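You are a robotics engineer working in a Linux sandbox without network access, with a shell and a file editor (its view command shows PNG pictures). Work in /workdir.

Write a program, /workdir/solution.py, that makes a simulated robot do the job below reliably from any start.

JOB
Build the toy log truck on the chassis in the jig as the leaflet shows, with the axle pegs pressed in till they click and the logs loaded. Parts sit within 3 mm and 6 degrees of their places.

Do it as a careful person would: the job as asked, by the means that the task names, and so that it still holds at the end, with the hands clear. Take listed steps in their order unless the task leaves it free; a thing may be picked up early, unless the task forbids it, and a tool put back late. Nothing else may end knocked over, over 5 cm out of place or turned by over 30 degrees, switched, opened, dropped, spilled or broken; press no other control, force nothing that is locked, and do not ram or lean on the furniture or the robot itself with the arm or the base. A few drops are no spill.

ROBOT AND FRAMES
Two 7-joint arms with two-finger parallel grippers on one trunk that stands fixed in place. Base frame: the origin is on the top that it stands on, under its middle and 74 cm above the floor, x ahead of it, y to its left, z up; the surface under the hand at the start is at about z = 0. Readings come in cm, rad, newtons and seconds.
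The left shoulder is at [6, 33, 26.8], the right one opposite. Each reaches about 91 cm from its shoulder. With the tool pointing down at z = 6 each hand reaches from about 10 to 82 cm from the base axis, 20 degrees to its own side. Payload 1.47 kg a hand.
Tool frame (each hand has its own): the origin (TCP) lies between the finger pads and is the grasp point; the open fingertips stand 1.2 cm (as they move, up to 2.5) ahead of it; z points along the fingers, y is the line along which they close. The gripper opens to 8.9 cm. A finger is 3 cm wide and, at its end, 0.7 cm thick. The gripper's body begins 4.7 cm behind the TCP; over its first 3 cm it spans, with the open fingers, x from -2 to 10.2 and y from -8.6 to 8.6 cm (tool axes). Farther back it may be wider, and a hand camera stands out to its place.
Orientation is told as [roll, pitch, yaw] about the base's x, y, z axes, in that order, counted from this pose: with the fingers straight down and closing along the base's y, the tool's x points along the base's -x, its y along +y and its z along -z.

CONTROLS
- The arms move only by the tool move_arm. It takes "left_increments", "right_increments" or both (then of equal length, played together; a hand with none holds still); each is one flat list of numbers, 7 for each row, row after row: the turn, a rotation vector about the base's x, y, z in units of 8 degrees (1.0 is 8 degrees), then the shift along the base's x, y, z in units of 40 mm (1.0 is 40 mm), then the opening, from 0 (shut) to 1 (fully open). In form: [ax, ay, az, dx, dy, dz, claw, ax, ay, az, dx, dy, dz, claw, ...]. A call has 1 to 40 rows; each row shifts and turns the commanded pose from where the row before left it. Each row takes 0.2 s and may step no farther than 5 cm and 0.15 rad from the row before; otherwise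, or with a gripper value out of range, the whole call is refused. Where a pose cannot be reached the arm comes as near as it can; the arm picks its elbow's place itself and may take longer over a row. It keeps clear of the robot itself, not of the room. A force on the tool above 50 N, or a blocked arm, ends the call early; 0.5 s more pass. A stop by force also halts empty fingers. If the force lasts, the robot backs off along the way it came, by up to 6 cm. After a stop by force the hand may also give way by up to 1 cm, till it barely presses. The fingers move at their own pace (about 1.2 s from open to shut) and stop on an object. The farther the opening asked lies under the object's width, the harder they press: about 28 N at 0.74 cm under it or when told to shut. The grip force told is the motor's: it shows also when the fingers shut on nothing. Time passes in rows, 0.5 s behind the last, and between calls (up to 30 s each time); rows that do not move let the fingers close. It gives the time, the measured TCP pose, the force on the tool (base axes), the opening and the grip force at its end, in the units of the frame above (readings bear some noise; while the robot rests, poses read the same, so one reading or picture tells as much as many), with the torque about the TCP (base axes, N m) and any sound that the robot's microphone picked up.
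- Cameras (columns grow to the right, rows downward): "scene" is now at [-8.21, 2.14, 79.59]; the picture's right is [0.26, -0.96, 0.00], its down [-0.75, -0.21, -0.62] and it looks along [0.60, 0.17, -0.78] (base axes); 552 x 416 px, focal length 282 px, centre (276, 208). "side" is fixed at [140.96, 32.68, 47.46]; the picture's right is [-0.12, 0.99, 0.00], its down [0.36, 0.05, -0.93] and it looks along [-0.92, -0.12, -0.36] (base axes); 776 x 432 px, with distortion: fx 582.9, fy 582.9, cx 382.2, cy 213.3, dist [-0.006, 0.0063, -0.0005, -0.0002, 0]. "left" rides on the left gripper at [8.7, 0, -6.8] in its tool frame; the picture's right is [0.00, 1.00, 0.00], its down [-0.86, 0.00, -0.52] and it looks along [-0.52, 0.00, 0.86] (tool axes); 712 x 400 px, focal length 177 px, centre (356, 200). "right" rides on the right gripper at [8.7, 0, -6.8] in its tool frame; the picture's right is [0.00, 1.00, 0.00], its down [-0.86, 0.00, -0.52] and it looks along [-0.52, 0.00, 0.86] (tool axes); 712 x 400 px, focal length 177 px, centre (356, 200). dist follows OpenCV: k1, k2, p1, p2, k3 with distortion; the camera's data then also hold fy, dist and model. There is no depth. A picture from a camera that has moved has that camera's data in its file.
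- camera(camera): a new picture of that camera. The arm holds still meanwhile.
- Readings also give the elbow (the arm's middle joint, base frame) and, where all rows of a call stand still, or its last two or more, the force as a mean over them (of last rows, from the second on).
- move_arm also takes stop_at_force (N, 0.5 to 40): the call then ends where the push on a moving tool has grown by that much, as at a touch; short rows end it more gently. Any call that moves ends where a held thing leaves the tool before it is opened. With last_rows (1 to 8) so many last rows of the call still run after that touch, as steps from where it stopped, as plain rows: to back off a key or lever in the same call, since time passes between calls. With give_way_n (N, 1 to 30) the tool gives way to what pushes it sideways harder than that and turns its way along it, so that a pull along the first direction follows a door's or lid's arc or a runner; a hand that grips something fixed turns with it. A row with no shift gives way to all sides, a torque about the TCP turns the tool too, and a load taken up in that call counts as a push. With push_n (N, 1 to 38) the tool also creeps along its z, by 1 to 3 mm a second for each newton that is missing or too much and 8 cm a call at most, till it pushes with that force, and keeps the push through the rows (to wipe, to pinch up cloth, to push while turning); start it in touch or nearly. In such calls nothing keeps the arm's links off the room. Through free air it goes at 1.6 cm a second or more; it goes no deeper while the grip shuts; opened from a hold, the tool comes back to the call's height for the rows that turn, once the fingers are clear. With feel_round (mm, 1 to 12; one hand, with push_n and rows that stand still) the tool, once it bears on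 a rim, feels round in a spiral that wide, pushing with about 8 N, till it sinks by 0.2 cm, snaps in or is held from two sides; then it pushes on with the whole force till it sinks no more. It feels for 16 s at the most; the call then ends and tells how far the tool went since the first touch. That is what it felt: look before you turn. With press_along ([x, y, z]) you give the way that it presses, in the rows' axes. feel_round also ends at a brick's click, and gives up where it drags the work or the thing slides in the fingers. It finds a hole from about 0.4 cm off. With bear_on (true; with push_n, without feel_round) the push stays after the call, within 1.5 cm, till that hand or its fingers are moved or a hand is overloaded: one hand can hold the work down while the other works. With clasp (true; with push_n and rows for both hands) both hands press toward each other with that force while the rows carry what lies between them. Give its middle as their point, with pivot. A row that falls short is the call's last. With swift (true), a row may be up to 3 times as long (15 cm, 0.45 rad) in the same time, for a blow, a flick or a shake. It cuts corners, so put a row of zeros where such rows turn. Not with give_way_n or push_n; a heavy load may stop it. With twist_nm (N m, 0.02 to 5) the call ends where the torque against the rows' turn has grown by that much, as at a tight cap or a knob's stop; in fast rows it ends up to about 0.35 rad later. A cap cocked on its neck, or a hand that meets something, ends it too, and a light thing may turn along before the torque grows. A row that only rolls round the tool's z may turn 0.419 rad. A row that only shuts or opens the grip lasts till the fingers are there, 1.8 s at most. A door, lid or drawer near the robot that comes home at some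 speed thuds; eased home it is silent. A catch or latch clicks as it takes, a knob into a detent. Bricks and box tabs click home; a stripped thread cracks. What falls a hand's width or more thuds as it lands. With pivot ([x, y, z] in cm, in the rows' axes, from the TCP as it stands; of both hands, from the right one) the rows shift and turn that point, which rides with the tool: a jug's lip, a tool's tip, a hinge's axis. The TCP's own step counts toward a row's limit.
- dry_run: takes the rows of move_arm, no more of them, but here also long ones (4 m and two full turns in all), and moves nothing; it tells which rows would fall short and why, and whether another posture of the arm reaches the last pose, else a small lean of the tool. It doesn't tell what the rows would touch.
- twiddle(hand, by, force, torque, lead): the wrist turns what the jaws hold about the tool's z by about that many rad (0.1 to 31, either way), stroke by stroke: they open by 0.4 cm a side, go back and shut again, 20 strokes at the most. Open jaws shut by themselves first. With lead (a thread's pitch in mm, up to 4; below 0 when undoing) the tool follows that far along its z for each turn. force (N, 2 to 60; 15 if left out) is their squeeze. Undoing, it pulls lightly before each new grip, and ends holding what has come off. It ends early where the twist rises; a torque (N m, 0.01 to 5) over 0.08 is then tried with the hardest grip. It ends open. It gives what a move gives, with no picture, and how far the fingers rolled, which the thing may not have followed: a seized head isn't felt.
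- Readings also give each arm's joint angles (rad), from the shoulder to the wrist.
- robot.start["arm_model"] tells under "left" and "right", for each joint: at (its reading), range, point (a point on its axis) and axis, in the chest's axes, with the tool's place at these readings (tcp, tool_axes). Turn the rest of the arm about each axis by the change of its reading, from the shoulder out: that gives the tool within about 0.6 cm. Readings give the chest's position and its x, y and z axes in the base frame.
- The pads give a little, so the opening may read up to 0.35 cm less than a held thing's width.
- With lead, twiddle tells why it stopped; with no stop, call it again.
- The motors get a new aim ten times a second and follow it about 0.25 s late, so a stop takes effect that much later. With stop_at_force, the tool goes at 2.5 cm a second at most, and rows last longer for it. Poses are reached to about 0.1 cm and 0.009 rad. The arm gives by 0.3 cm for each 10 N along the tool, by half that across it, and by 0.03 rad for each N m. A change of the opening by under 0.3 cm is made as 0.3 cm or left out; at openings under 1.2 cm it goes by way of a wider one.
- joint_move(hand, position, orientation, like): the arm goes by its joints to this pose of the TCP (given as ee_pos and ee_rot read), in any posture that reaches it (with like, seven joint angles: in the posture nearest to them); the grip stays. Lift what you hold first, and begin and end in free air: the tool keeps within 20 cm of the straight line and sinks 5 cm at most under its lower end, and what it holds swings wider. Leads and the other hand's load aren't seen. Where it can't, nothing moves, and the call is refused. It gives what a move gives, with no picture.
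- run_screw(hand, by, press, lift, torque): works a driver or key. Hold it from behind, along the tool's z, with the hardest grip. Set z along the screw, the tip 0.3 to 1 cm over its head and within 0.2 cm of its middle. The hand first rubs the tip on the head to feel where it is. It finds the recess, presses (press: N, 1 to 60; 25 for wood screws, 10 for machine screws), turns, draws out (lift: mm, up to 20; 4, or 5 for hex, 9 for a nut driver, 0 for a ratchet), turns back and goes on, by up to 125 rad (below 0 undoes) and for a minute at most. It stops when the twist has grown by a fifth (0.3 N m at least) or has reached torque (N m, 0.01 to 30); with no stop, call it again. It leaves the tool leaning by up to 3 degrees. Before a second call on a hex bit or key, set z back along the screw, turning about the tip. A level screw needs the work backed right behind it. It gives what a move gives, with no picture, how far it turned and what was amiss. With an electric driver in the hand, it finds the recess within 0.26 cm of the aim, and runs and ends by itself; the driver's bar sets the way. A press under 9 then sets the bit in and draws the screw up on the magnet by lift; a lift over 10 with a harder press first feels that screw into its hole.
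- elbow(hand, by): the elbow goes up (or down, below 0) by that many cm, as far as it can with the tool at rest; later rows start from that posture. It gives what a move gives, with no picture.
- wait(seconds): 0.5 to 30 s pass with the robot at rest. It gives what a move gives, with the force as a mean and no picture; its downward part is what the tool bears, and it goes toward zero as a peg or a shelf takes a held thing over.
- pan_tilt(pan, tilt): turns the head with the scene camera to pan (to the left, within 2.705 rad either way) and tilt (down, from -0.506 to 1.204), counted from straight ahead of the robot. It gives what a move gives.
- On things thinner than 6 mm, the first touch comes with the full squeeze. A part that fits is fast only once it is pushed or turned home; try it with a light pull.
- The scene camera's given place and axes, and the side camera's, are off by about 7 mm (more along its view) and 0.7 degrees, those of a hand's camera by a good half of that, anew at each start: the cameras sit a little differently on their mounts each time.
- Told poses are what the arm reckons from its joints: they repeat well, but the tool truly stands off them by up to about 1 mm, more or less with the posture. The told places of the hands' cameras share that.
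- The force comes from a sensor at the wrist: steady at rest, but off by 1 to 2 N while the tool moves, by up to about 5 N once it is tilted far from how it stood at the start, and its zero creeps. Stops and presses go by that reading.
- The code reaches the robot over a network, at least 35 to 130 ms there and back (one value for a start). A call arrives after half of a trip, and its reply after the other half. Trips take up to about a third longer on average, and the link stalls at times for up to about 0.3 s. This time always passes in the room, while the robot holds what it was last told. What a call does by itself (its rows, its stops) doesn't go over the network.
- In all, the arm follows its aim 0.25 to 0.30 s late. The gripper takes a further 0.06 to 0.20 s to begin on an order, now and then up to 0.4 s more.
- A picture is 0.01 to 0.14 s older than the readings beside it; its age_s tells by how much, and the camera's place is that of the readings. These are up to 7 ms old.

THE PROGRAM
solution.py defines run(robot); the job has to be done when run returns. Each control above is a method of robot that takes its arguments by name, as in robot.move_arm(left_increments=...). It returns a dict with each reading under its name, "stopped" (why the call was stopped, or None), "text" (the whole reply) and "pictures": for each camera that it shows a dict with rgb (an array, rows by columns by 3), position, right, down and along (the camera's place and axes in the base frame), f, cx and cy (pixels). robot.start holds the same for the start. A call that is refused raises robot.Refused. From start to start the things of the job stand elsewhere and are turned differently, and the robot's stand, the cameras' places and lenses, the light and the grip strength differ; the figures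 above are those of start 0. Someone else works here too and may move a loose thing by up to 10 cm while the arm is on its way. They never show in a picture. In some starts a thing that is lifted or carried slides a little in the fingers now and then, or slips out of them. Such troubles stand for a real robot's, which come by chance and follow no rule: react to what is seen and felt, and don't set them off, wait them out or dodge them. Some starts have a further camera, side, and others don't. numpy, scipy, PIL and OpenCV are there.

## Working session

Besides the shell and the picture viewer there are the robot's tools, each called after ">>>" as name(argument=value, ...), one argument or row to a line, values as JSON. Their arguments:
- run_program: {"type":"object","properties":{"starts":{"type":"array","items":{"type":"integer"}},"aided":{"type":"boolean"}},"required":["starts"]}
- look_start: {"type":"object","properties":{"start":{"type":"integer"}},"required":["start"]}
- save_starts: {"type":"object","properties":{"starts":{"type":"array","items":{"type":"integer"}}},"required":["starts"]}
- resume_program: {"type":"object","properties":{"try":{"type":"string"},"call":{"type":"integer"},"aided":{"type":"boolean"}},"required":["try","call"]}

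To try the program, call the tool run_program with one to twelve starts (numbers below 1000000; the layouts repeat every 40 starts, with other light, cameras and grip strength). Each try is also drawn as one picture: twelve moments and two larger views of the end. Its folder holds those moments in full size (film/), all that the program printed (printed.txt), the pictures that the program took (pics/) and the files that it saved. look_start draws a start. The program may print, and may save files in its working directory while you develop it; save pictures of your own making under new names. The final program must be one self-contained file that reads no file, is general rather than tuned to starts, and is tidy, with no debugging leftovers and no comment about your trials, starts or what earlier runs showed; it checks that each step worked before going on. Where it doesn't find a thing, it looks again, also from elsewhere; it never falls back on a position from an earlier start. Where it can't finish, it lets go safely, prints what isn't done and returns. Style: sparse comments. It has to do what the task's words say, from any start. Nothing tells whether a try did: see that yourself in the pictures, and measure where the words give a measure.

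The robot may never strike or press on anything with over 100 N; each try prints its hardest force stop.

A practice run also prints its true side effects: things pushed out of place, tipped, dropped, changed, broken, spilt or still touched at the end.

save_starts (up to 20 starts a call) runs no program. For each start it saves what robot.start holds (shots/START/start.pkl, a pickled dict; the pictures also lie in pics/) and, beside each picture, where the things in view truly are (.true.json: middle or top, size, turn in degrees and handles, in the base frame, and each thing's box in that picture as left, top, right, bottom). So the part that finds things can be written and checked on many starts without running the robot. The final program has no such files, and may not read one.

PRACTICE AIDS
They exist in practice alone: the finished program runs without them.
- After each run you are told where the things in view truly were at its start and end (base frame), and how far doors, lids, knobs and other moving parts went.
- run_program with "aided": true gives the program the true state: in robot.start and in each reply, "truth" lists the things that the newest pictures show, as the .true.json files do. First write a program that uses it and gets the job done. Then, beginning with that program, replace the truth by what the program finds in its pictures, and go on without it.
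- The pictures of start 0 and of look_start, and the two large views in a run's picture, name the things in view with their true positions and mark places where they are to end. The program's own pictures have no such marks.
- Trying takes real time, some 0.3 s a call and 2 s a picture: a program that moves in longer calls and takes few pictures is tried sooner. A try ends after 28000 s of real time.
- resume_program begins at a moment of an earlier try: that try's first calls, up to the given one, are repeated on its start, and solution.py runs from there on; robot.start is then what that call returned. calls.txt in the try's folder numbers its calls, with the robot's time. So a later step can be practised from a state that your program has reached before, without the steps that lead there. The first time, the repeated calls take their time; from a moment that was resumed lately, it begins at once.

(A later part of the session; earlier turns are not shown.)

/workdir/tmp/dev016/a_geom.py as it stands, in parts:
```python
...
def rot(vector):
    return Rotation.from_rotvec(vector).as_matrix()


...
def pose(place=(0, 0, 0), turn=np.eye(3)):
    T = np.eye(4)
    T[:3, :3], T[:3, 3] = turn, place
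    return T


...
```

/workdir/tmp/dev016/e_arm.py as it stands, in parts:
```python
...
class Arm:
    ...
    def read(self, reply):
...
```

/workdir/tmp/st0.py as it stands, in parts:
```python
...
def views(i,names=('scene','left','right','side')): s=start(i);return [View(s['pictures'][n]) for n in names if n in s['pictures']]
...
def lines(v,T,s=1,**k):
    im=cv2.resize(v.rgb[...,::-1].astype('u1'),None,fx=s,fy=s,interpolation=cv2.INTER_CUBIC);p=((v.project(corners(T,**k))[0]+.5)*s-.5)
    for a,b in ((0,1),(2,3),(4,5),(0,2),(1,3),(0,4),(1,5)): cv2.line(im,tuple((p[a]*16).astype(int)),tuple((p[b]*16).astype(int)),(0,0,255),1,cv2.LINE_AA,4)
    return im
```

```bash
cd /workdir; cat dev/h_job.py
```

```text
# ---------------------------------------------------------------- handling parts

# How far before its release a part can first touch something, and the push (N) that seats it.
LEAD = {'wheel': 0.5, 'peg': 2.1, 'cab': 1.4, 'stake': 1.15, 'log': 2.4}
PUSH = {'wheel': 3, 'peg': 7, 'cab': 7, 'stake': 7, 'log': 2}
# A peg is let go with its tip in the chassis, and then pressed home from behind.
PEG_STANDS_OUT = 1.3
SPOTS_AT_HAND = [(0, -11.5), (0, 11.5), (-15, -10), (-15, 10), (-8, -11.5), (-8, 11.5), (8, 11.2), (-15, 20),
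                 (11.3, 10.5), (-16, -18)]
SPOTS_ASIDE = [(-15.5, 0), (-14.5, -29.5), (9, -29.5), (-16, -11.5), (-16, 11.5)]
Plan = collections.namedtuple('Plan', 'cost approach grip width pinch room end options')


def standing_out(T, goal):
    """How far a peg that is in line with its hole stands out of it."""
    x, y, out = apply(inv(goal), T[:3, 3])
    return out if np.hypot(x, y) < 0.9 and angle(T[:3, 2], goal[:3, 2]) < 25 and -0.5 < out < 3.6 else np.inf


def release_poses(kind, goal):
    if kind == 'log':
        return [(shifted(goal, h * Z), 3 * h) for h in (0.1, 0.4, 0.7, 1.0, 1.3, 1.6)]
    return [(shifted(goal, PEG_STANDS_OUT * goal[:3, 2]) if kind == 'peg' else goal, 0)]


def aims(kind):
    """Shifts of the aim to try one after another."""
    if kind in ('wheel', 'log'):
        return [0.03 * n * Y for n in (1, -1, 3, 1, -3, 5, 0, 2, -5)]
    axis, first = (Y, -Z) if kind == 'peg' else (Z, -Y)
    rings = (0, [0]), (0.13, (0, 180, 60, 240, 120, 300)), (0.26, range(0, 1080, 108))
    return [radius * about(axis, turn) @ first for radius, turns in rings for turn in turns]


def resting_poses(kind, spot):
    """Poses in which a part can be left on a spot of the board, with their costs."""
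    if kind == 'cab':
        faces = (np.eye(3), 0), (about(Y, -90), 8), (about(X, 90), 8), (about(X, -90), 8)
        turns = [(about(Z, yaw) @ face, cost + (yaw % 180 != 0)) for face, cost in faces for yaw in range(0, 360, 45)]
    else:
        yaws = {'stake': range(0, 360, 30), 'peg': range(0, 360, 45)}.get(kind, range(0, 180, 45))
        turns = [(about(Z, yaw) @ about(Y, 90), 0) for yaw in yaws] + [(np.eye(3), 0)] * (kind == 'wheel')
    options = []
    for turn, cost in turns:
        points = part_points(kind) @ turn.T
        low, high = points.min(0), points.max(0)
        options.append((pose([*spot - (low + high)[:2] / 2, BOARD - low[2]], turn), cost))
    return options


def lies(kind, T):
    """Whether a round part is down on the board, so that it can't fall over."""
    return kind != 'cab' and T[2, 3] < BOARD + 1.2


class Hand(Cell):
    """Takes parts and puts them in."""

    def __init__(self, robot):
        super().__init__(robot)
        self.doubt, self.dice = 0.0, np.random.default_rng(0)

    def station(self, part, options, room, lying=None):
        held, widths, _, _ = grips(part.kind)
        return Station(self.arm, part.kind, options, held, widths, self.obstacles(part), room, lying)

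    def plan(self, part, options, room=ROOM_TO_TAKE):
        """The best way to move a part to one of some poses. With room to turn, the shutting fingers turn it first."""
        held, widths, pinches, costs = grips(part.kind)
        pivot = pose(apply(part.pose, PINCHES[part.kind][0][0]))
        starts = [(pivot @ pose(turn=about(Z, turn)) @ inv(pivot) @ part.pose, abs(turn) / 10 + 4 * (room == LEAST_ROOM))
                  for turn in ((-30, -15, 15, 30) if room == ROOM_TO_TURN else (0,))]
        taking, leaving = self.station(part, starts, room, part.pose), self.station(part, options, ROOM_TO_LEAVE)
        found = cheapest([taking, leaving], costs + self.doubt * self.dice.random(len(costs)))
        if found:
            cost, g, (first, last) = found
            approach = inv(part.pose) @ taking.poses[first] @ held[g]
            return Plan(cost, approach, held[g], widths[g], pinches[g], room, leaving.poses[last], options)

    def replan(self, options):
        """The best of some poses for the held part, as it now sits in the fingers."""
        station = Station(self.arm, self.load.kind, options, inv(self.held)[None], np.array([self.arm.width]),
                          self.obstacles(), ROOM_TO_LEAVE)
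        found = cheapest([station], np.zeros(1))
        if not found:
            raise Setback(f'the {self.load.kind} sits badly in the fingers')
        return station.poses[found[2][0]]

    def plan_to_leave(self, part, stops):
        """As `plan`, for a move that need not be exact."""
        lifted = [(shifted(T, 0.6 * Z), cost + 2.4) for T, cost in stops if lies(part.kind, T)]
        rooms = ROOM_TO_TAKE, ROOM_TO_TURN if part.kind == 'cab' else LEAST_ROOM
        plans = [self.plan(part, stops + lifted, room) for room in rooms if stops]
        return min(filter(None, plans), key=lambda plan: plan.cost, default=None)

    def rests(self, part, spots):
        """The resting poses on some spots in which a part is clear of everything."""
        room = Room([s for s in self.obstacles(part) if PAINTS[s[3]] != 'board'])
        gaps = [(T, cost, room.gaps(apply(T, part_points(part.kind)), 2.5, False).min())
                for spot in spots for T, cost in resting_poses(part.kind, spot)]
        return [(T, cost + 2.5 - gap) for T, cost, gap in gaps if gap > 0.7]

    def detour(self, part, options):
        """The best move to a stop, on the board or in a holder, from which the part gets on more easily."""
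        kind, costs = part.kind, grips(part.kind)[3]
        holders = [(T, 0) for T in HOLDERS.get(kind, []) if kind in ('wheel', 'stake') and not self.taken(kind, T)]
        places = holders + self.rests(part, SPOTS_AT_HAND)
        stands = [(T, 5) for T, _ in places if kind != 'cab' and not lies(kind, T)]
        direct, onward = (self.station(part, ends, ROOM_TO_LEAVE) for ends in (options, options + stands))
        stops, least = [], np.inf
        for T, cost in places:
            stations = [self.station(part, [(T, 0)], ROOM_TO_TAKE), onward if lies(kind, T) else direct]
            found = cheapest(stations, costs, 400, least + 4 if lies(kind, T) else np.inf)
            if found:
                stops.append((T, cost + 2 * found[0] + 3))
                least = min(least, found[0]) if lies(kind, T) else least
        return self.plan_to_leave(part, stops)

    def take(self, part, plan):
        arm, kind, start = self.arm, part.kind, part.pose
        arm.opening = min(plan.width + plan.room, FULL_WIDTH)
        tool = start @ plan.approach
        self.travel(shifted(tool, 4.5 * way_out(tool)))
        view = self.look()
        seen, support = self.see(part, start, [view], belief(0.15, 3))
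        self.note('pick', part, seen, start, support, view)
        if support < 0.42 or not near(kind, seen, start, 0.4, 7):
            part.lose()
            raise Setback(f'the {kind} is not where it was')
        if part.astray or kind == 'log':
            start = self.see(part, start, [view], belief(0.06, 1) if part.astray else belief((0.01, 0.01, 0.2), 0.2, start))[0]
        tool = start @ plan.approach
        if not self.go([shifted(tool, 2 * way_out(tool)), tool], touch=10) and norm((arm.pose - tool)[:3, 3]) > 0.25:
            raise Setback(f'the fingers met something at the {kind}')
        arm.settle(tool, 0.1, 1)
        if norm((arm.pose - tool)[:3, 3]) > 0.5:
            raise Setback(f'the hand does not get to the {kind}')
        arm.grip(plan.width - 0.9)
        self.width, self.askew = plan.width, 2.8 * (plan.room == ROOM_TO_TURN)
        if not self.holding():
            part.lose()
            raise Setback(f'the fingers did not get hold of the {kind}')
        # The pads centre the part between them and leave it as it lay in their plane.
        self.held = nudged(np.eye(4), offset(inv(arm.pose) @ tool, np.eye(4)) * (1, 0, 1, 0, 1, 0)) @ inv(plan.grip)
        self.load, self.pinch, part.step = part, plan.pinch, None
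        if self.askew:
            view, turn = self.look(), offset(arm.pose @ self.held, start)
            fits = [self.see(part, nudged(start, share * turn), [view], belief((0.6, 0.6, 0.15), (3, 3, 6)), (8, 5, 3, 1.5))
                    for share in (0, 0.33, 0.67, 1)]
            self.held = inv(view.tool) @ max(fits, key=lambda fit: fit[1])[0]
            for T, support in fits: self.note('askew', part, T, start, support, view)

    def way_off(self, part):
        """The shift that frees a part from where it was taken."""
        for kind, goal in STEPS:
            if kind == part.kind == 'peg' and np.isfinite(standing_out(part.pose, goal)):
                return (4.2 - standing_out(part.pose, goal)) * goal[:3, 2]
        return (LEAD[part.kind] + 1.0) * Z

    def check_load(self):
        """Looks how the part sits in the fingers, and tells whether it has slid there."""
        view, part = self.look(), self.load
        T, up = view.tool @ self.held, way_out(view.tool)
        pinch = pose(apply(T, self.pinch), np.column_stack([np.cross(view.tool[:3, 1], up), view.tool[:3, 1], up]))
        shape, scenes = placed(SHAPES[part.kind], inv(pinch) @ T), [(view, JIG + self.scenery(view, part))]
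        best, support = fit(shape, pinch, scenes, belief((0.04, 0.05, 0.1), (0.5, 2, 0.5), pinch), (4, 2, 1.5), 1.5, True)
        self.note('held', part, best @ inv(pinch) @ T, T, support, view)
        loose, most = belief((0.08, 0.03, 0.5), (0.5, 12, 0.5), pinch), max(support + 0.12, 0.55)
        for drop, pitch in itertools.product((0, 0.5, 1), (0, -10, 10, -22, 22)) if support < 0.75 else [(0, 0)]:
            seen, support = fit(shape, pinch, scenes, loose, (6, 3, 1.5), 1.5, True, pinch @ pose(-drop * Z, about(Y, pitch)))
            support -= 0.03 * drop + 0.002 * abs(pitch)
            if support > most:
                best, most = seen, support
        best = best @ inv(pinch) @ T
        self.held = inv(view.tool) @ best
        slid = not near(part.kind, best, T, 0.25, 3.5)
        if slid:
            self.note('SLID', part, best, T, most, view)
        return slid

    def creep(self, tool, back, unloaded, limit):
        """Pushes on in short steps till the pose, a click or the force limit, and tells what is left.

        On a level way the hand keeps in line; going down it follows what guides it sideways.
        """
        arm, eased = self.arm, 0
        for _ in range(30):
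            error, force = offset(tool, arm.pose)[:3], arm.force - unloaded
            left, push = -error @ back, force @ back
            guided = back[2] > 0.5 and norm(force[:2]) > 2.5 and eased < 6
            self.note('creep', self.load, arm.pose, tool, push, None)
            if left < 0.05 or push > limit and not guided or arm.clicked:
                break
            aside = 0.03 * (force - push * back) * guided if back[2] > 0.5 else 0.7 * (error + left * back)
            step = 0 if push > limit else 0.15 if push > limit - 5 else 0.25
            eased += push > limit
            self.go([shifted(arm.target, np.clip(aside, -0.15, 0.15) - step * back)])
        return left

    def put(self, part, end, options):
        """Carries the held part over and seats it, trying round the aim where it does not go in."""
        arm, kind, lead = self.arm, part.kind, LEAD[part.kind]
        back = end[:3, 2] if kind == 'peg' else Z
        apart = {'wheel': 0.8, 'log': -0.1}.get(kind, 0) * np.sign(round(end[1, 3], 1)) * Y
        self.travel(shifted(end, (lead + 1.3) * back + apart) @ inv(self.held), self.way_off(part))
        clear, tries = lead + 0.25, aims(kind)
        for _ in aims(kind):
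            if self.check_load():
                if clear < lead:
                    self.go([shifted(arm.target, 2.5 * back)], 0.4)
                end, clear, tries = self.replan(options), lead + 0.25, aims(kind)
                self.travel(shifted(end, (lead + 1.3) * back + apart) @ inv(self.held))
                self.check_load()
            tool = shifted(end, tries.pop(0) + apart * (kind == 'log')) @ inv(self.held)
            before = shifted(tool, clear * back)
            self.go([before])
            arm.settle(before, 0.2 if kind == 'log' else np.where(np.abs(back) > 0.5, 0.2, 0.06))
            unloaded, beyond = arm.force, 0.15 * (kind not in ('peg', 'log'))
            self.go([shifted(arm.target, -(clear + beyond) * back)], 0.25, touch=min(PUSH[kind] + 2, 5))
            left = self.creep(shifted(tool, -2 * beyond * back), back, unloaded, PUSH[kind]) - 2 * beyond
            self.note('insert', part, arm.pose @ self.held, end, left, None)
            if left < (0.9 if kind == 'log' else 0.27):
                return self.let_go(arm.pose @ self.held)
            clear = min(left + 0.45, lead + 0.25) if kind == 'peg' else lead + 0.25
            self.go([shifted(tool, (clear if clear < lead else lead + 0.8) * back)], 0.5)
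        self.go([shifted(tool, (lead + 1.3) * back)], 0.4)
        raise Setback(f'the {kind} does not go in')

    def let_go(self, T):
        arm = self.arm
        self.go([shifted(arm.target, np.clip((arm.pose - arm.target)[:3, 3], -0.5, 0.5) * (norm(arm.force) > 2.5))])
        arm.grip(max(self.width, arm.width) + ROOM_TO_LEAVE)
        self.load.pose, self.load = T, None
        self.go([shifted(arm.target, s * way_out(arm.target)) for s in (1, 5)])

    def press(self, part, goal):
        """Pushes a started peg home with the side of the shut fingers."""
        arm, out = self.arm, goal[:3, 2]
        tool = pose(goal[:3, 3] + 2.6 * out + (finger_reach(0) - 1.3) * Z, hand_axes(-90))
        arm.grip(0)
        above = shifted(tool, 2.6 * out + 4 * Z)
        if norm((above - arm.target)[:3, 3]) > 8:
            self.travel(above)
        self.go(arm.between(arm.target, above) + [shifted(tool, 2.6 * out)], touch=10)
        unloaded = arm.force
        self.go([shifted(tool, (PEG_STANDS_OUT + 0.1) * out)], 0.3, touch=5)
        left = self.creep(shifted(tool, (PEG_STANDS_OUT + 0.1) * out), out, unloaded, 8)
        for _ in range(4 if left < 0.3 else 0):
            left = self.creep(shifted(tool, -0.6 * out), out, unloaded, 15)
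            part.locked = arm.clicked
            if part.locked or left < 0.5:
                break
            self.go([shifted(arm.target, -0.15 * out)])
        if part.locked:
            self.go([shifted(arm.target, -0.15 * out)])
        self.note('pressed', part, arm.pose, tool, part.locked, None)
        self.go([shifted(arm.pose, 0.6 * out)], 0.5)
        self.go([shifted(arm.target, 0.5 * out + 5 * Z)])
        arm.grip(4.0)
        if part.locked:
            part.pose = goal
        else:
            part.lose()
            raise Setback('the peg did not click')

    def seat(self, part, plan, goal):
        """Puts a part in at a goal, presses it home if it is a peg, and looks whether it sits there."""
        if plan:
            self.take(part, plan)
            self.put(part, plan.end, plan.options)
        if part.kind == 'peg':
            self.press(part, goal)
        part.pose = goal
        if not self.is_there(part, [self.look()]):
            part.lose()
            raise Setback(f'the {part.kind} does not sit in its place')

    def park(self, part, plan):
        if not plan:
            self.shove(part)
            raise Setback(f'the {part.kind} could not be taken where it lay')
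        for T in HOLDERS.get(part.kind, []):
            if near(part.kind, plan.end, T, 0.1, 1):
                return self.seat(part, plan._replace(options=[(T, 0)]), T)
        self.take(part, plan)
        end = self.replan(plan.options) if self.askew else plan.end
        self.set_down(end @ inv(self.held), self.way_off(part))
        views = self.look_at(part.middle) or [self.look()]
        part.pose, support = self.see(part, part.pose, views, belief(0.4, 5), (8, 4, 2, 1.5))
        self.note('aside', part, part.pose, end, support, None)
        if support < 0.62:
            part.lose()
            raise Setback(f'the {part.kind} did not stay where it was put')

    def pushes(self, part):
        """Clear level shifts after which a part can be gripped, as (heading, length), the best first."""
        points, others = apply(part.pose, part_points(part.kind)), Room(self.obstacles(part))
        least, found = np.minimum(others.gaps(points), 0) - 0.12, []
        for heading in np.degrees(np.arctan2(part.pose[1, 2], part.pose[0, 2])) + np.arange(0, 360, 22.5):
            for length in range(1, 10):
                shift = length * about(Z, heading) @ X
                if (others.gaps(points + shift) < least).any() or part.middle[0] + shift[0] > BENCH_EDGE - 5:
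                    break
                grip = length % 3 == 0 and cheapest([self.station(part, [(shifted(part.pose, shift), 0)], ROOM_TO_TAKE)],
                                                    grips(part.kind)[3], 100)
                if grip:
                    found.append((grip[0] + 0.3 * length + self.doubt * self.dice.random(), heading, length))
        return [push[1:] for push in sorted(found)]

    def stroke(self, part, heading, length):
        """The first and last pose of the shut fingers for a push, if there is room for it."""
        way, hand = about(Z, heading) @ X, hand_points(0)
        others, own = Room(self.obstacles(part)), Room(placed(SHAPES[part.kind], part.pose))
        floor, strokes = apply(part.pose, part_points(part.kind))[:, 2].min(), []
        for turn, lean, roll, side in itertools.product(range(0, 360, 90), (0, 20, -20, 40, -40), (0, 20, -20, 35, -35),
                                                        0.7 * np.arange(-3, 4)):
            tool = pose(turn=hand_axes(heading + turn, lean) @ about(X, roll))
            tips = apply(tool, hand[0][0])
            low = tips[tips[:, 2] < tips[:, 2].min() + 1]
            place = np.r_[(part.middle - low.mean(0) + side * np.cross(Z, way))[:2], floor + 0.25 - low[:, 2].min()]
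            if awkwardness(self.arm, shifted(tool, place)) < 20 and own.gaps(tips + place, 1, False).min() < -0.3:
                while own.gaps(tips + place, 1, False).min() < 0.35:
                    place -= 0.2 * way
                ends = np.array([shifted(tool, place + s * way) for s in (0, length + 0.5)])
                strokes.append((awkwardness(self.arm, ends).sum() + 2 * side ** 2 + 2 * (turn % 180 == 0), ends))
        for cost, ends in sorted(strokes, key=lambda stroke: stroke[0]):
            path = [shifted(ends[0], s * way) for s in np.linspace(0, length + 0.5, length + 2)]
            if cost < 40 and others.spare(hand, path + [shifted(T, h * Z) for T in ends for h in (2, 4)], 0) >= 0:
                return ends

    def shove(self, part):
        """Pushes a hemmed-in part out into the open."""
        arm = self.arm
        for heading, length in self.pushes(part) if part.astray else []:
            ends = self.stroke(part, heading, length)
            if ends is not None:
                self.note('shove', part, ends[1], ends[0], heading, None)
                arm.opening = 0
                self.travel(shifted(ends[0], 4 * Z))
                arm.grip(0)
                if self.go([ends[0]], touch=6):
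                    self.go([ends[1]], touch=6)
                part.pose = shifted(part.pose, (arm.pose - ends[0])[:3, 3] * (1, 1, 0))
                self.go([shifted(arm.pose, -0.4 * about(Z, heading) @ X + h * Z) for h in (0, 5)])
                part.lose()
                return

    def put_aside(self, other, part, options):
        """Moves a part to where it leaves room for another one's move."""
        lying = other.pose
        plans = [self.plan_to_leave(other, self.rests(other, [spot])) for spot in SPOTS_ASIDE
                 if norm(other.middle[:2] - spot) > 2]
        best, least = None, np.inf
        for plan in sorted(filter(None, plans), key=lambda plan: plan.cost):
            if plan.cost < least:
                other.pose = plan.end
                after = self.plan(part, options)
                other.pose, cost = lying, plan.cost + (after.cost if after else 99)
                if cost < least:
                    best, least = plan, cost
        self.park(other, best)

    def set_down(self, tool, rise=None):
        self.travel(shifted(tool, 1.5 * Z), rise)
        self.go([shifted(tool, -0.3 * Z)], 0.3, touch=4)
        self.let_go(self.arm.pose @ self.held)

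    def unload(self):
        """Lays down whatever is in the hand, as it is held, on a free spot of the board."""
        part, tool = self.load, self.arm.target
        points = apply(tool @ self.held, part_points(part.kind))
        lowest = min(points[:, 2].min(), apply(tool, hand_points(self.width)[0][0])[:, 2].min())
        room = Room(self.part_solids())
        spot = max(SPOTS_AT_HAND[:2], key=lambda spot: room.gaps(np.array([[*spot, 3.0]]), 5.0, False)[0])
        self.set_down(shifted(tool, [*spot - points.mean(0)[:2], BOARD - lowest]))
        part.lose()


# ---------------------------------------------------------------- the job

ATTEMPTS = 6
# Costs of a plan: one that is taken at once, and one above which things are rather moved first.
EASY, AWKWARD = 6, 14


class Job(Hand):
    def missing(self):
        done = {part.step for part in self.parts}
        return [step for step in range(len(STEPS)) if step not in done]

    def in_the_way(self, part, goal, within):
        kind = part.kind
        shapes = [placed(SHAPES[kind], T) for T in (part.pose, goal, shifted(goal, 5 * goal[:3, 2] * (kind == 'peg')))]
        room = Room(sum(shapes, []))
        return [other for other in self.parts if other is not part and other.astray
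                and room.gaps(apply(other.pose, part_points(other.kind)), within, False).min() < within]

    def prepare(self, part, goal, options):
        """A plan to put a part in, after moving its neighbours or itself where that makes it easier."""
        plan = self.plan(part, options)
        for other in self.in_the_way(part, goal, 7.0):
            if not plan or plan.cost > AWKWARD:
                self.put_aside(other, part, options)
                plan = self.plan(part, options)
        for _ in range(3):
            detour = (not plan or plan.cost > AWKWARD) and self.detour(part, options)
            if not detour or plan and 2 * plan.cost < detour.cost:
                break
            self.park(part, detour)
            plan = self.plan(part, options)
        if not plan:
            self.shove(part)
            raise Setback(f'the {part.kind} could not be put in from where it lay')
        return plan

    def choose(self, kind, goal, options):
        """The nearest part of a kind that is easy to put in, else the nearest one."""
        spare = sorted((p for p in self.parts if p.kind == kind and p.step is None and p.pose is not None),
                       key=lambda p: norm((p.pose - goal)[:3, 3]))
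        if not spare:
            raise Setback(f'no {kind} is to be found')
        for part in spare if len(spare) > 1 and norm((spare[0].pose - goal)[:3, 3]) > 3.6 else []:
            plan = self.plan(part, options)
            if plan and plan.cost < (EASY if kind == 'log' else AWKWARD):
                return part
        return min(spare, key=lambda p: kind == 'wheel' and abs(p.pose[2, 2]) > 0.7 and p.pose[2, 3] < DECK)

    def do(self, step):
        kind, goal = STEPS[step]
        options = release_poses(kind, goal)
        part = self.choose(kind, goal, options)
        for other in self.in_the_way(part, goal, 3.0):
            self.put_aside(other, part, options)
        started = kind == 'peg' and standing_out(part.pose, goal) < PEG_STANDS_OUT + 0.35
        self.seat(part, None if started else self.prepare(part, goal, options), goal)
        part.step = step

    def clear_hand(self):
        arm = self.arm
        if self.load and self.holding():
            self.unload()
        if self.load:
            self.load.lose()
        self.load = None
        if arm.squeeze > 5:
            arm.grip(arm.width + ROOM_TO_LEAVE)
        if arm.pose[2, 3] < 15:
            arm.move([shifted(arm.target, 3 * way_out(arm.target))], 1.0)
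            arm.move([arm.raised(arm.target, 16)])
        arm.opening = FULL_WIDTH

    def take_stock(self, views):
        """Checks that every part is where it is thought to be, and finds those that are not."""
        for part in self.parts:
            if part.pose is not None and not self.is_there(part, views):
                part.lose()
        for part in self.parts:
            if part.pose is None and part.searches < 3 and self.find(part, views) and part.kind != 'peg':
                for step in self.missing():
                    if STEPS[step][0] == part.kind and near(part.kind, part.pose, STEPS[step][1], PLAY[part.kind], 6):
                        part.pose, part.step = STEPS[step][1], step

    def fresh_pictures(self):
        return [self.robot.camera(camera=name)['pictures'][name] for name in ('scene', 'left', 'right')]

    def build(self):
        """Works through the steps, and takes stock after each setback and at the end."""
        setbacks, pictures = {}, [self.robot.start['pictures'][name] for name in ('scene', 'left', 'right')]
        self.park_other_arm()
        sure = False
        while not sure or self.missing():
            step = (self.missing() + [len(STEPS)])[0]
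            try:
                if not sure:
                    self.clear_hand()
                    pictures, given = None, pictures
                    self.take_stock(self.overview() if self.surveyed else self.survey(given or self.fresh_pictures()))
                    sure = True
                else:
                    self.doubt = 0.7 * setbacks.get(step, 0)
                    self.do(step)
                    sure = bool(self.missing())
            except (Setback, self.robot.Refused) as trouble:
                print(f'Setback: {trouble}')
                self.note('SETBACK ' + str(trouble), None, None, None, 0, None)
                sure, setbacks[step] = False, setbacks.get(step, 0) + 1
                if setbacks[step] >= ATTEMPTS:
                    return

    def finish(self):
        for _ in range(2):
            try:
                self.clear_hand()
                self.arm.move([self.arm.raised(self.arm.target, 25)])
                break
            except (Setback, self.robot.Refused) as trouble:
                print(f'Setback: {trouble}')
        missing = [STEPS[step][0] for step in self.missing()]
        print('Not in place: ' + ', '.join(f'{missing.count(kind)} x {kind}' for kind in SHAPES if kind in missing)
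              if missing else 'The truck is built.')
```

```bash
cd /workdir; cat dev/z_exp.py dev/z_debug.py tmp/st0.py tmp/ed.py; cat tmp/ev.sh
```

```text
import pickle, time, traceback, os
np.set_printoptions(precision=2, suppress=True, linewidth=200)
class Logger:
    def __init__(s, robot):
        s.robot=robot; s.start=robot.start; s.Refused=robot.Refused; s.n=-1;s.f=open('log.pkl','wb');s.add(('start',{},s.pack(robot.start))); s.truth=robot.start.get('truth'); s.t=0
        s.out=open('notes.txt','w')
    def pack(s,r):
        r=dict(r)
        if r.get('pictures'): r['pictures']={k:{**v,'rgb':cv2.imencode('.png',np.array(v['rgb']))[1]} for k,v in r['pictures'].items()}
        return r
    def say(s,*a): print(f'[{s.n} {s.t:.0f}s]',*a,file=s.out,flush=True)
    def __getattr__(s,name):
        def call(**k):
            try: r=getattr(s.robot,name)(**k)
            except s.Refused as e:
                s.add((name,k,{'refused':str(e)})); s.say('REFUSED',name,e); raise
            s.add((name,k,s.pack(r))); s.t=r.get('t',s.t)
            if r.get('truth'): s.truth=r['truth']
            if name!='camera':
                extra=[l for l in r['text'].split('\n') if l and not l.startswith(('left_','right_','chest','head pan','t:','left joints','stopped in row'))]
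                extra=[l for l in extra if not l.startswith(('stops so far','right joints'))]
                if extra: s.say('TEXT',name,*extra)
                if r.get('stopped') and 'as much as was asked' not in r['stopped']: s.say('STOP',r['stopped'])
            return r
        return call
    def add(s,e): s.n+=1;pickle.dump(e,s.f);s.f.flush()
class Debug(Job):
    def note(s,tag,part,T,ref,value,view):
        r=s.robot;a=s.arm
        if T is None: return r.say(tag,f'{value:.2f}')
        d=offset(T,ref)
        if r.truth and part and view is not None:
            m=apply(T,skin(part.kind)[2]);own=[(apply(inv(s.jig),t['centre'])-m,t['tilt'],t['yaw']) for t in r.truth if part.kind in t['name'].replace('log truck','') and 'centre' in t]
            if own: e,tilt,yaw=min(own,key=lambda o:norm(o[0]));tag+=f' <{e[0]:.2f} {e[1]:.2f} {e[2]:.2f} t{tilt:.0f} y{yaw-45:.0f}>'
        r.say(tag,part.kind if part else '-',d[:3],np.degrees(d[3:]).round(1),f'{value:.2f}',*(['F',a.force.round(1),'w',a.width] if view is None else ['jig',offset(inv(s.jig)@a.frame,np.eye(4))[:3],f'{view.support:.2f}']))
    def take(s,part,plan):
        start,grip,width=part.pose,plan.approach,plan.width;T=start@grip;st,bd,tw=s.arm.strain(T);pt=apply(inv(grip),plan.pinch)
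        s.robot.say('TAKE',part.kind,start[:3,3],f'px {pt[0]:.2f} depth {finger_reach(width)-pt[2]:.2f} head {np.degrees(np.arctan2(T[1,0],T[0,0])):.0f} lean {np.degrees(np.arcsin(T[2,0])):.0f} roll {np.degrees(np.arcsin(T[2,1])):.0f} st {st:.2f} bend {bd:.2f} tw {np.degrees(tw):.0f} cost {plan.cost:.1f} w {width} room {plan.room}')
        super().take(part,plan)
    def calibrate(s,views):
        ok=super().calibrate(views)
        s.robot.say('JIG',s.jig[:3,3].round(2).tolist(),np.degrees(rotvec(s.jig)),'cam',s.arm.camera[:3,3],np.array([v.support for v in views]))
        return ok
    def overview(s):
        v=super().overview();s.robot.say('OVERVIEW',np.array([x.support for x in v]));return v
def run(robot):
    r=Logger(robot);L=Arm(r,'left');A=Arm(r,'right')
    v=View(robot.start['pictures']['scene']);J=rough_jig([View(robot.start['pictures'][n]) for n in('scene','left','right')])[1]
    S=pose((35.8,-17.9,20.3),rot(np.radians((-.3,19.1,2.3)))) if J[1,3]<9 else pose((36.8,3.9,24),rot(np.radians((3.5,11.5,-4.5))))
    def st(t): print(t,A.pose[:3,3].round(1),np.round(A.joints,1),A.force.round(1),A.width,A.squeeze,A.stopped)
    def pics(*n):
        for c in n: r.camera(camera=c)
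    L.move([L.raised(L.pose,42),pose((35,45,42),L.pose[:3,:3])])
    G=S@pose((0,-19.6,-1.6),np.column_stack([X,-Z,Y]))
    pre=shifted(G,-8*G[:3,2]);high=shifted(pre,12*Z)
    A.move([A.raised(A.pose,40),pose((*high[:2,3],40),A.pose[:3,:3])]);st('park')
    aim=high;turn=Rotation.from_matrix(aim[:3,:3]@DOWN).as_euler('xyz')
    A.read(r.joint_move(hand='right',position=aim[:3,3].tolist(),orientation=turn.tolist()));A.aim=aim;st('high')
    pics('right','scene')
    A.move([pre],touch=8);st('pre');pics('right','side')
    A.move([G],touch=5);st('in');pics('right','side')
    A.grip(0);st('grip');pics('right','side')
    A.move([shifted(G,4*Z)],.6);st('lift');pics('right','side')
    up=shifted(G,(6,0,20));A.move([shifted(G,9*Z),up],1.5);st('up');pics('right','side')
    P=pose(A.shoulder);arc=[P@pose(turn=about(Z,-a))@inv(P)@up for a in range(5,101,5)]
    A.move(arc,1.5);st('aside');pics('right','side','scene')
    r.wait(seconds=30);pics('right')
    A.move(arc[::-1]+[up],1.5);st('back');pics('right','side')
    A.move([shifted(G,9*Z),shifted(G,2*Z)],1.5);A.move([G],touch=4);st('down');pics('right','side')
    A.grip(8.88);A.move([pre,high]);st('off');pics('side','scene')


import pickle, time, traceback, os
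np.set_printoptions(precision=2, suppress=True, linewidth=200)
class Logger:
    def __init__(s, robot):
        s.robot=robot; s.start=robot.start; s.Refused=robot.Refused; s.n=-1;s.f=open('log.pkl','wb');s.add(('start',{},s.pack(robot.start))); s.truth=robot.start.get('truth'); s.t=0
        s.out=open('notes.txt','w')
    def pack(s,r):
        r=dict(r)
        if r.get('pictures'): r['pictures']={k:{**v,'rgb':cv2.imencode('.png',np.array(v['rgb']))[1]} for k,v in r['pictures'].items()}
        return r
    def say(s,*a): print(f'[{s.n} {s.t:.0f}s]',*a,file=s.out,flush=True)
    def __getattr__(s,name):
        def call(**k):
            try: r=getattr(s.robot,name)(**k)
            except s.Refused as e:
                s.add((name,k,{'refused':str(e)})); s.say('REFUSED',name,e); raise
            s.add((name,k,s.pack(r))); s.t=r.get('t',s.t)
            if r.get('truth'): s.truth=r['truth']
            if name!='camera':
                extra=[l for l in r['text'].split('\n') if l and not l.startswith(('left_','right_','chest','head pan','t:','left joints','stopped in row'))]
                extra=[l for l in extra if not l.startswith(('stops so far','right joints'))]
                if extra: s.say('TEXT',name,*extra)
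                if r.get('stopped') and 'as much as was asked' not in r['stopped']: s.say('STOP',r['stopped'])
            return r
        return call
    def add(s,e): s.n+=1;pickle.dump(e,s.f);s.f.flush()
class Debug(Job):
    def note(s,tag,part,T,ref,value,view):
        r=s.robot;a=s.arm
        if T is None: return r.say(tag,f'{value:.2f}')
        d=offset(T,ref)
        if r.truth and part and view is not None:
            m=apply(T,skin(part.kind)[2]);own=[(apply(inv(s.jig),t['centre'])-m,t['tilt'],t['yaw']) for t in r.truth if part.kind in t['name'].replace('log truck','') and 'centre' in t]
            if own: e,tilt,yaw=min(own,key=lambda o:norm(o[0]));tag+=f' <{e[0]:.2f} {e[1]:.2f} {e[2]:.2f} t{tilt:.0f} y{yaw-45:.0f}>'
        r.say(tag,part.kind if part else '-',d[:3],np.degrees(d[3:]).round(1),f'{value:.2f}',*(['F',a.force.round(1),'w',a.width] if view is None else ['jig',offset(inv(s.jig)@a.frame,np.eye(4))[:3],f'{view.support:.2f}']))
    def take(s,part,plan):
        start,grip,width=part.pose,plan.approach,plan.width;T=start@grip;st,bd,tw=s.arm.strain(T);pt=apply(inv(grip),plan.pinch)
        s.robot.say('TAKE',part.kind,start[:3,3],f'px {pt[0]:.2f} depth {finger_reach(width)-pt[2]:.2f} head {np.degrees(np.arctan2(T[1,0],T[0,0])):.0f} lean {np.degrees(np.arcsin(T[2,0])):.0f} roll {np.degrees(np.arcsin(T[2,1])):.0f} st {st:.2f} bend {bd:.2f} tw {np.degrees(tw):.0f} cost {plan.cost:.1f} w {width} room {plan.room}')
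        super().take(part,plan)
    def calibrate(s,views):
        ok=super().calibrate(views)
        s.robot.say('JIG',s.jig[:3,3].round(2).tolist(),np.degrees(rotvec(s.jig)),'cam',s.arm.camera[:3,3],np.array([v.support for v in views]))
        return ok
    def overview(s):
        v=super().overview();s.robot.say('OVERVIEW',np.array([x.support for x in v]));return v
def run(robot):
    r=Logger(robot); t0=time.time()
    try:
        job=Debug(r)
        job.build()
        job.finish()
        r.say('END',job.missing(),job.jig[:3,3].round(2).tolist(),np.degrees(rotvec(job.jig)))
    except Exception: r.say(traceback.format_exc());print(traceback.format_exc()[-200:])
    finally:
        import resource;r.say('real',round(time.time()-t0),'MB',resource.getrusage(0).ru_maxrss//1000)
exec(open('/workdir/tmp/lib.py').read())
sys.path.insert(0,'/workdir/tmp');import truth
from scipy.optimize import least_squares
def start(i): return pickle.load(open(f'/workdir/shots/{i}/start.pkl','rb'))
def views(i,names=('scene','left','right','side')): s=start(i);return [View(s['pictures'][n]) for n in names if n in s['pictures']]
def corners(T,W=42,L=31,B=18.5,A=60):
    h=np.radians(A/2);ds=np.array([-np.sin(h),0,-np.cos(h)]);db=ds*(-1,1,1)
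    return apply(T,[s*W/2*Y+d for d in (0*X,L*ds,B*db) for s in (-1,1)])  # ridge R,L; sheet R,L; base R,L
def lines(v,T,s=1,**k):
    im=cv2.resize(v.rgb[...,::-1].astype('u1'),None,fx=s,fy=s,interpolation=cv2.INTER_CUBIC);p=((v.project(corners(T,**k))[0]+.5)*s-.5)
    for a,b in ((0,1),(2,3),(4,5),(0,2),(1,3),(0,4),(1,5)): cv2.line(im,tuple((p[a]*16).astype(int)),tuple((p[b]*16).astype(int)),(0,0,255),1,cv2.LINE_AA,4)
    return im
def sub(f,a,b,n=1):
    f='/workdir/dev/'+f;s=open(f).read();assert s.count(a)==n,(f,a,s.count(a));open(f,'w').write(s.replace(a,b))
def swap(f,a,b,new):
    f='/workdir/dev/'+f;s=open(f).read();assert s.count(a)==1,(a,s.count(a));i=s.index(a);j=s.index(b,i) if b else len(s);open(f,'w').write(s[:i]+new+s[j:])
#!/bin/sh
# events of a batch: tmp/ev.sh 008
for d in /workdir/runs/$1_start*; do echo "== $(basename $d) inserts: $(grep ' insert ' $d/notes.txt | sed 's/.* insert \(.\)[a-z]* .*\] \([-0-9.]*\) F.*/\1\2/' | awk '{v=substr($0,2)+0; if (v>=0.27) printf "%s ",$0}') $(grep real $d/notes.txt | cut -c1-22)"
grep -E "SLID|SETBACK|STOP|REFUSED|slid|Traceback|Error|TEXT|found|aside" $d/notes.txt | grep -v "heard: snap" | grep -vE "${2:-zzzz}" | sed 's/ jig \[.*//; s/  */ /g; s/(the readings.*//' | cut -c1-130 | awk '{k=$3$4$5$6$7; if (k!=p) print; p=k}' | head -${3:-14}; done
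```

```bash
cd /workdir; cat tmp/lib.py; ls shots | tr '\n' ' '; ls shots/10 shots/10/pics; ls runs | tail -8; cat > tmp/m4.py <<'E'
exec(open('/workdir/tmp/st0.py').read())
P={10:pose((35.8,-17.9,20.3),rot(np.radians((-.3,19.1,2.3)))),24:pose((36.8,3.9,24),rot(np.radians((3.5,11.5,-4.5))))}
rows=[]
for i in (10,24):
    vs=views(i,('scene','left','right'))
    ims=[lines(v,P[i],W=42.2,L=30.5,B=19.5) for v in vs]
    ims=[cv2.resize(im,(int(im.shape[1]*400/im.shape[0]),400)) for im in ims]
    rows.append(np.hstack(ims))
cv2.imwrite('/workdir/tmp/f.png',np.vstack(rows))
E
OMP_NUM_THREADS=1 python3 tmp/m4.py
```

```text
import sys,glob,pickle,time
for f in sorted(glob.glob('/workdir/dev/[a-h]_*.py')): exec(compile(open(f).read(),f,'exec'))
np.set_printoptions(precision=3,suppress=True,linewidth=170)
NOM=pose((8.64,0,-6.86),np.array([[0,-.8557,-.5174],[1,0,0],[0,-.5174,.8557]]));NOM[:3,:3]=Rotation.from_matrix(NOM[:3,:3]).as_matrix()
def draw(view,es,box=None,s=3,gam=.7):
    x0,y0,x1,y1=box or (0,0,*view.size)
    im=cv2.resize(view.rgb[y0:y1,x0:x1,::-1].astype('u1'),None,fx=s,fy=s,interpolation=cv2.INTER_CUBIC)
    im=(255*(im/255.)**gam).astype('u1')
    for e in es:
        for p,n,d,w in zip(e.pixels,e.across,e.shift,e.weight):
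            a=(p-[x0,y0]+.5)*s-.5;b=a+n*d*s
            if w>.1: cv2.line(im,tuple((a*16).astype(int)),tuple((b*16).astype(int)),(0,255,255),1,cv2.LINE_AA,4)
            cv2.circle(im,tuple((a*16).astype(int)),14,(0,255,0) if w>.1 else (0,0,255),-1,cv2.LINE_AA,4)
    return im
def sheet(ims,cols,name='/workdir/tmp/f.png'):
    h=max(i.shape[0] for i in ims);w=max(i.shape[1] for i in ims)
    ims=[cv2.copyMakeBorder(i,0,h-i.shape[0],0,w-i.shape[1],0) for i in ims]
    while len(ims)%cols: ims.append(ims[0]*0)
    cv2.imwrite(name,np.vstack([np.hstack(ims[k:k+cols]) for k in range(0,len(ims),cols)]))
0 1 10 104 11 12 13 130 14 144 15 16 17 170 18 184 19 2 20 21 22 23 24 25 26 27 28 29 3 30 31 32 33 34 35 36 37 38 39 4 5 50 6 64 7 8 9 90 shots/10:
pics
start.pkl

shots/10/pics:
000_left.json
000_left.png
000_left.true.json
000_right.json
000_right.png
000_right.true.json
000_scene.json
000_scene.png
000_scene.true.json
000_side.json
000_side.png
000_side.true.json
016_start191
016_start192
016_start194
016_start195
016_start198
016_start199
018_start10
018_start24
```

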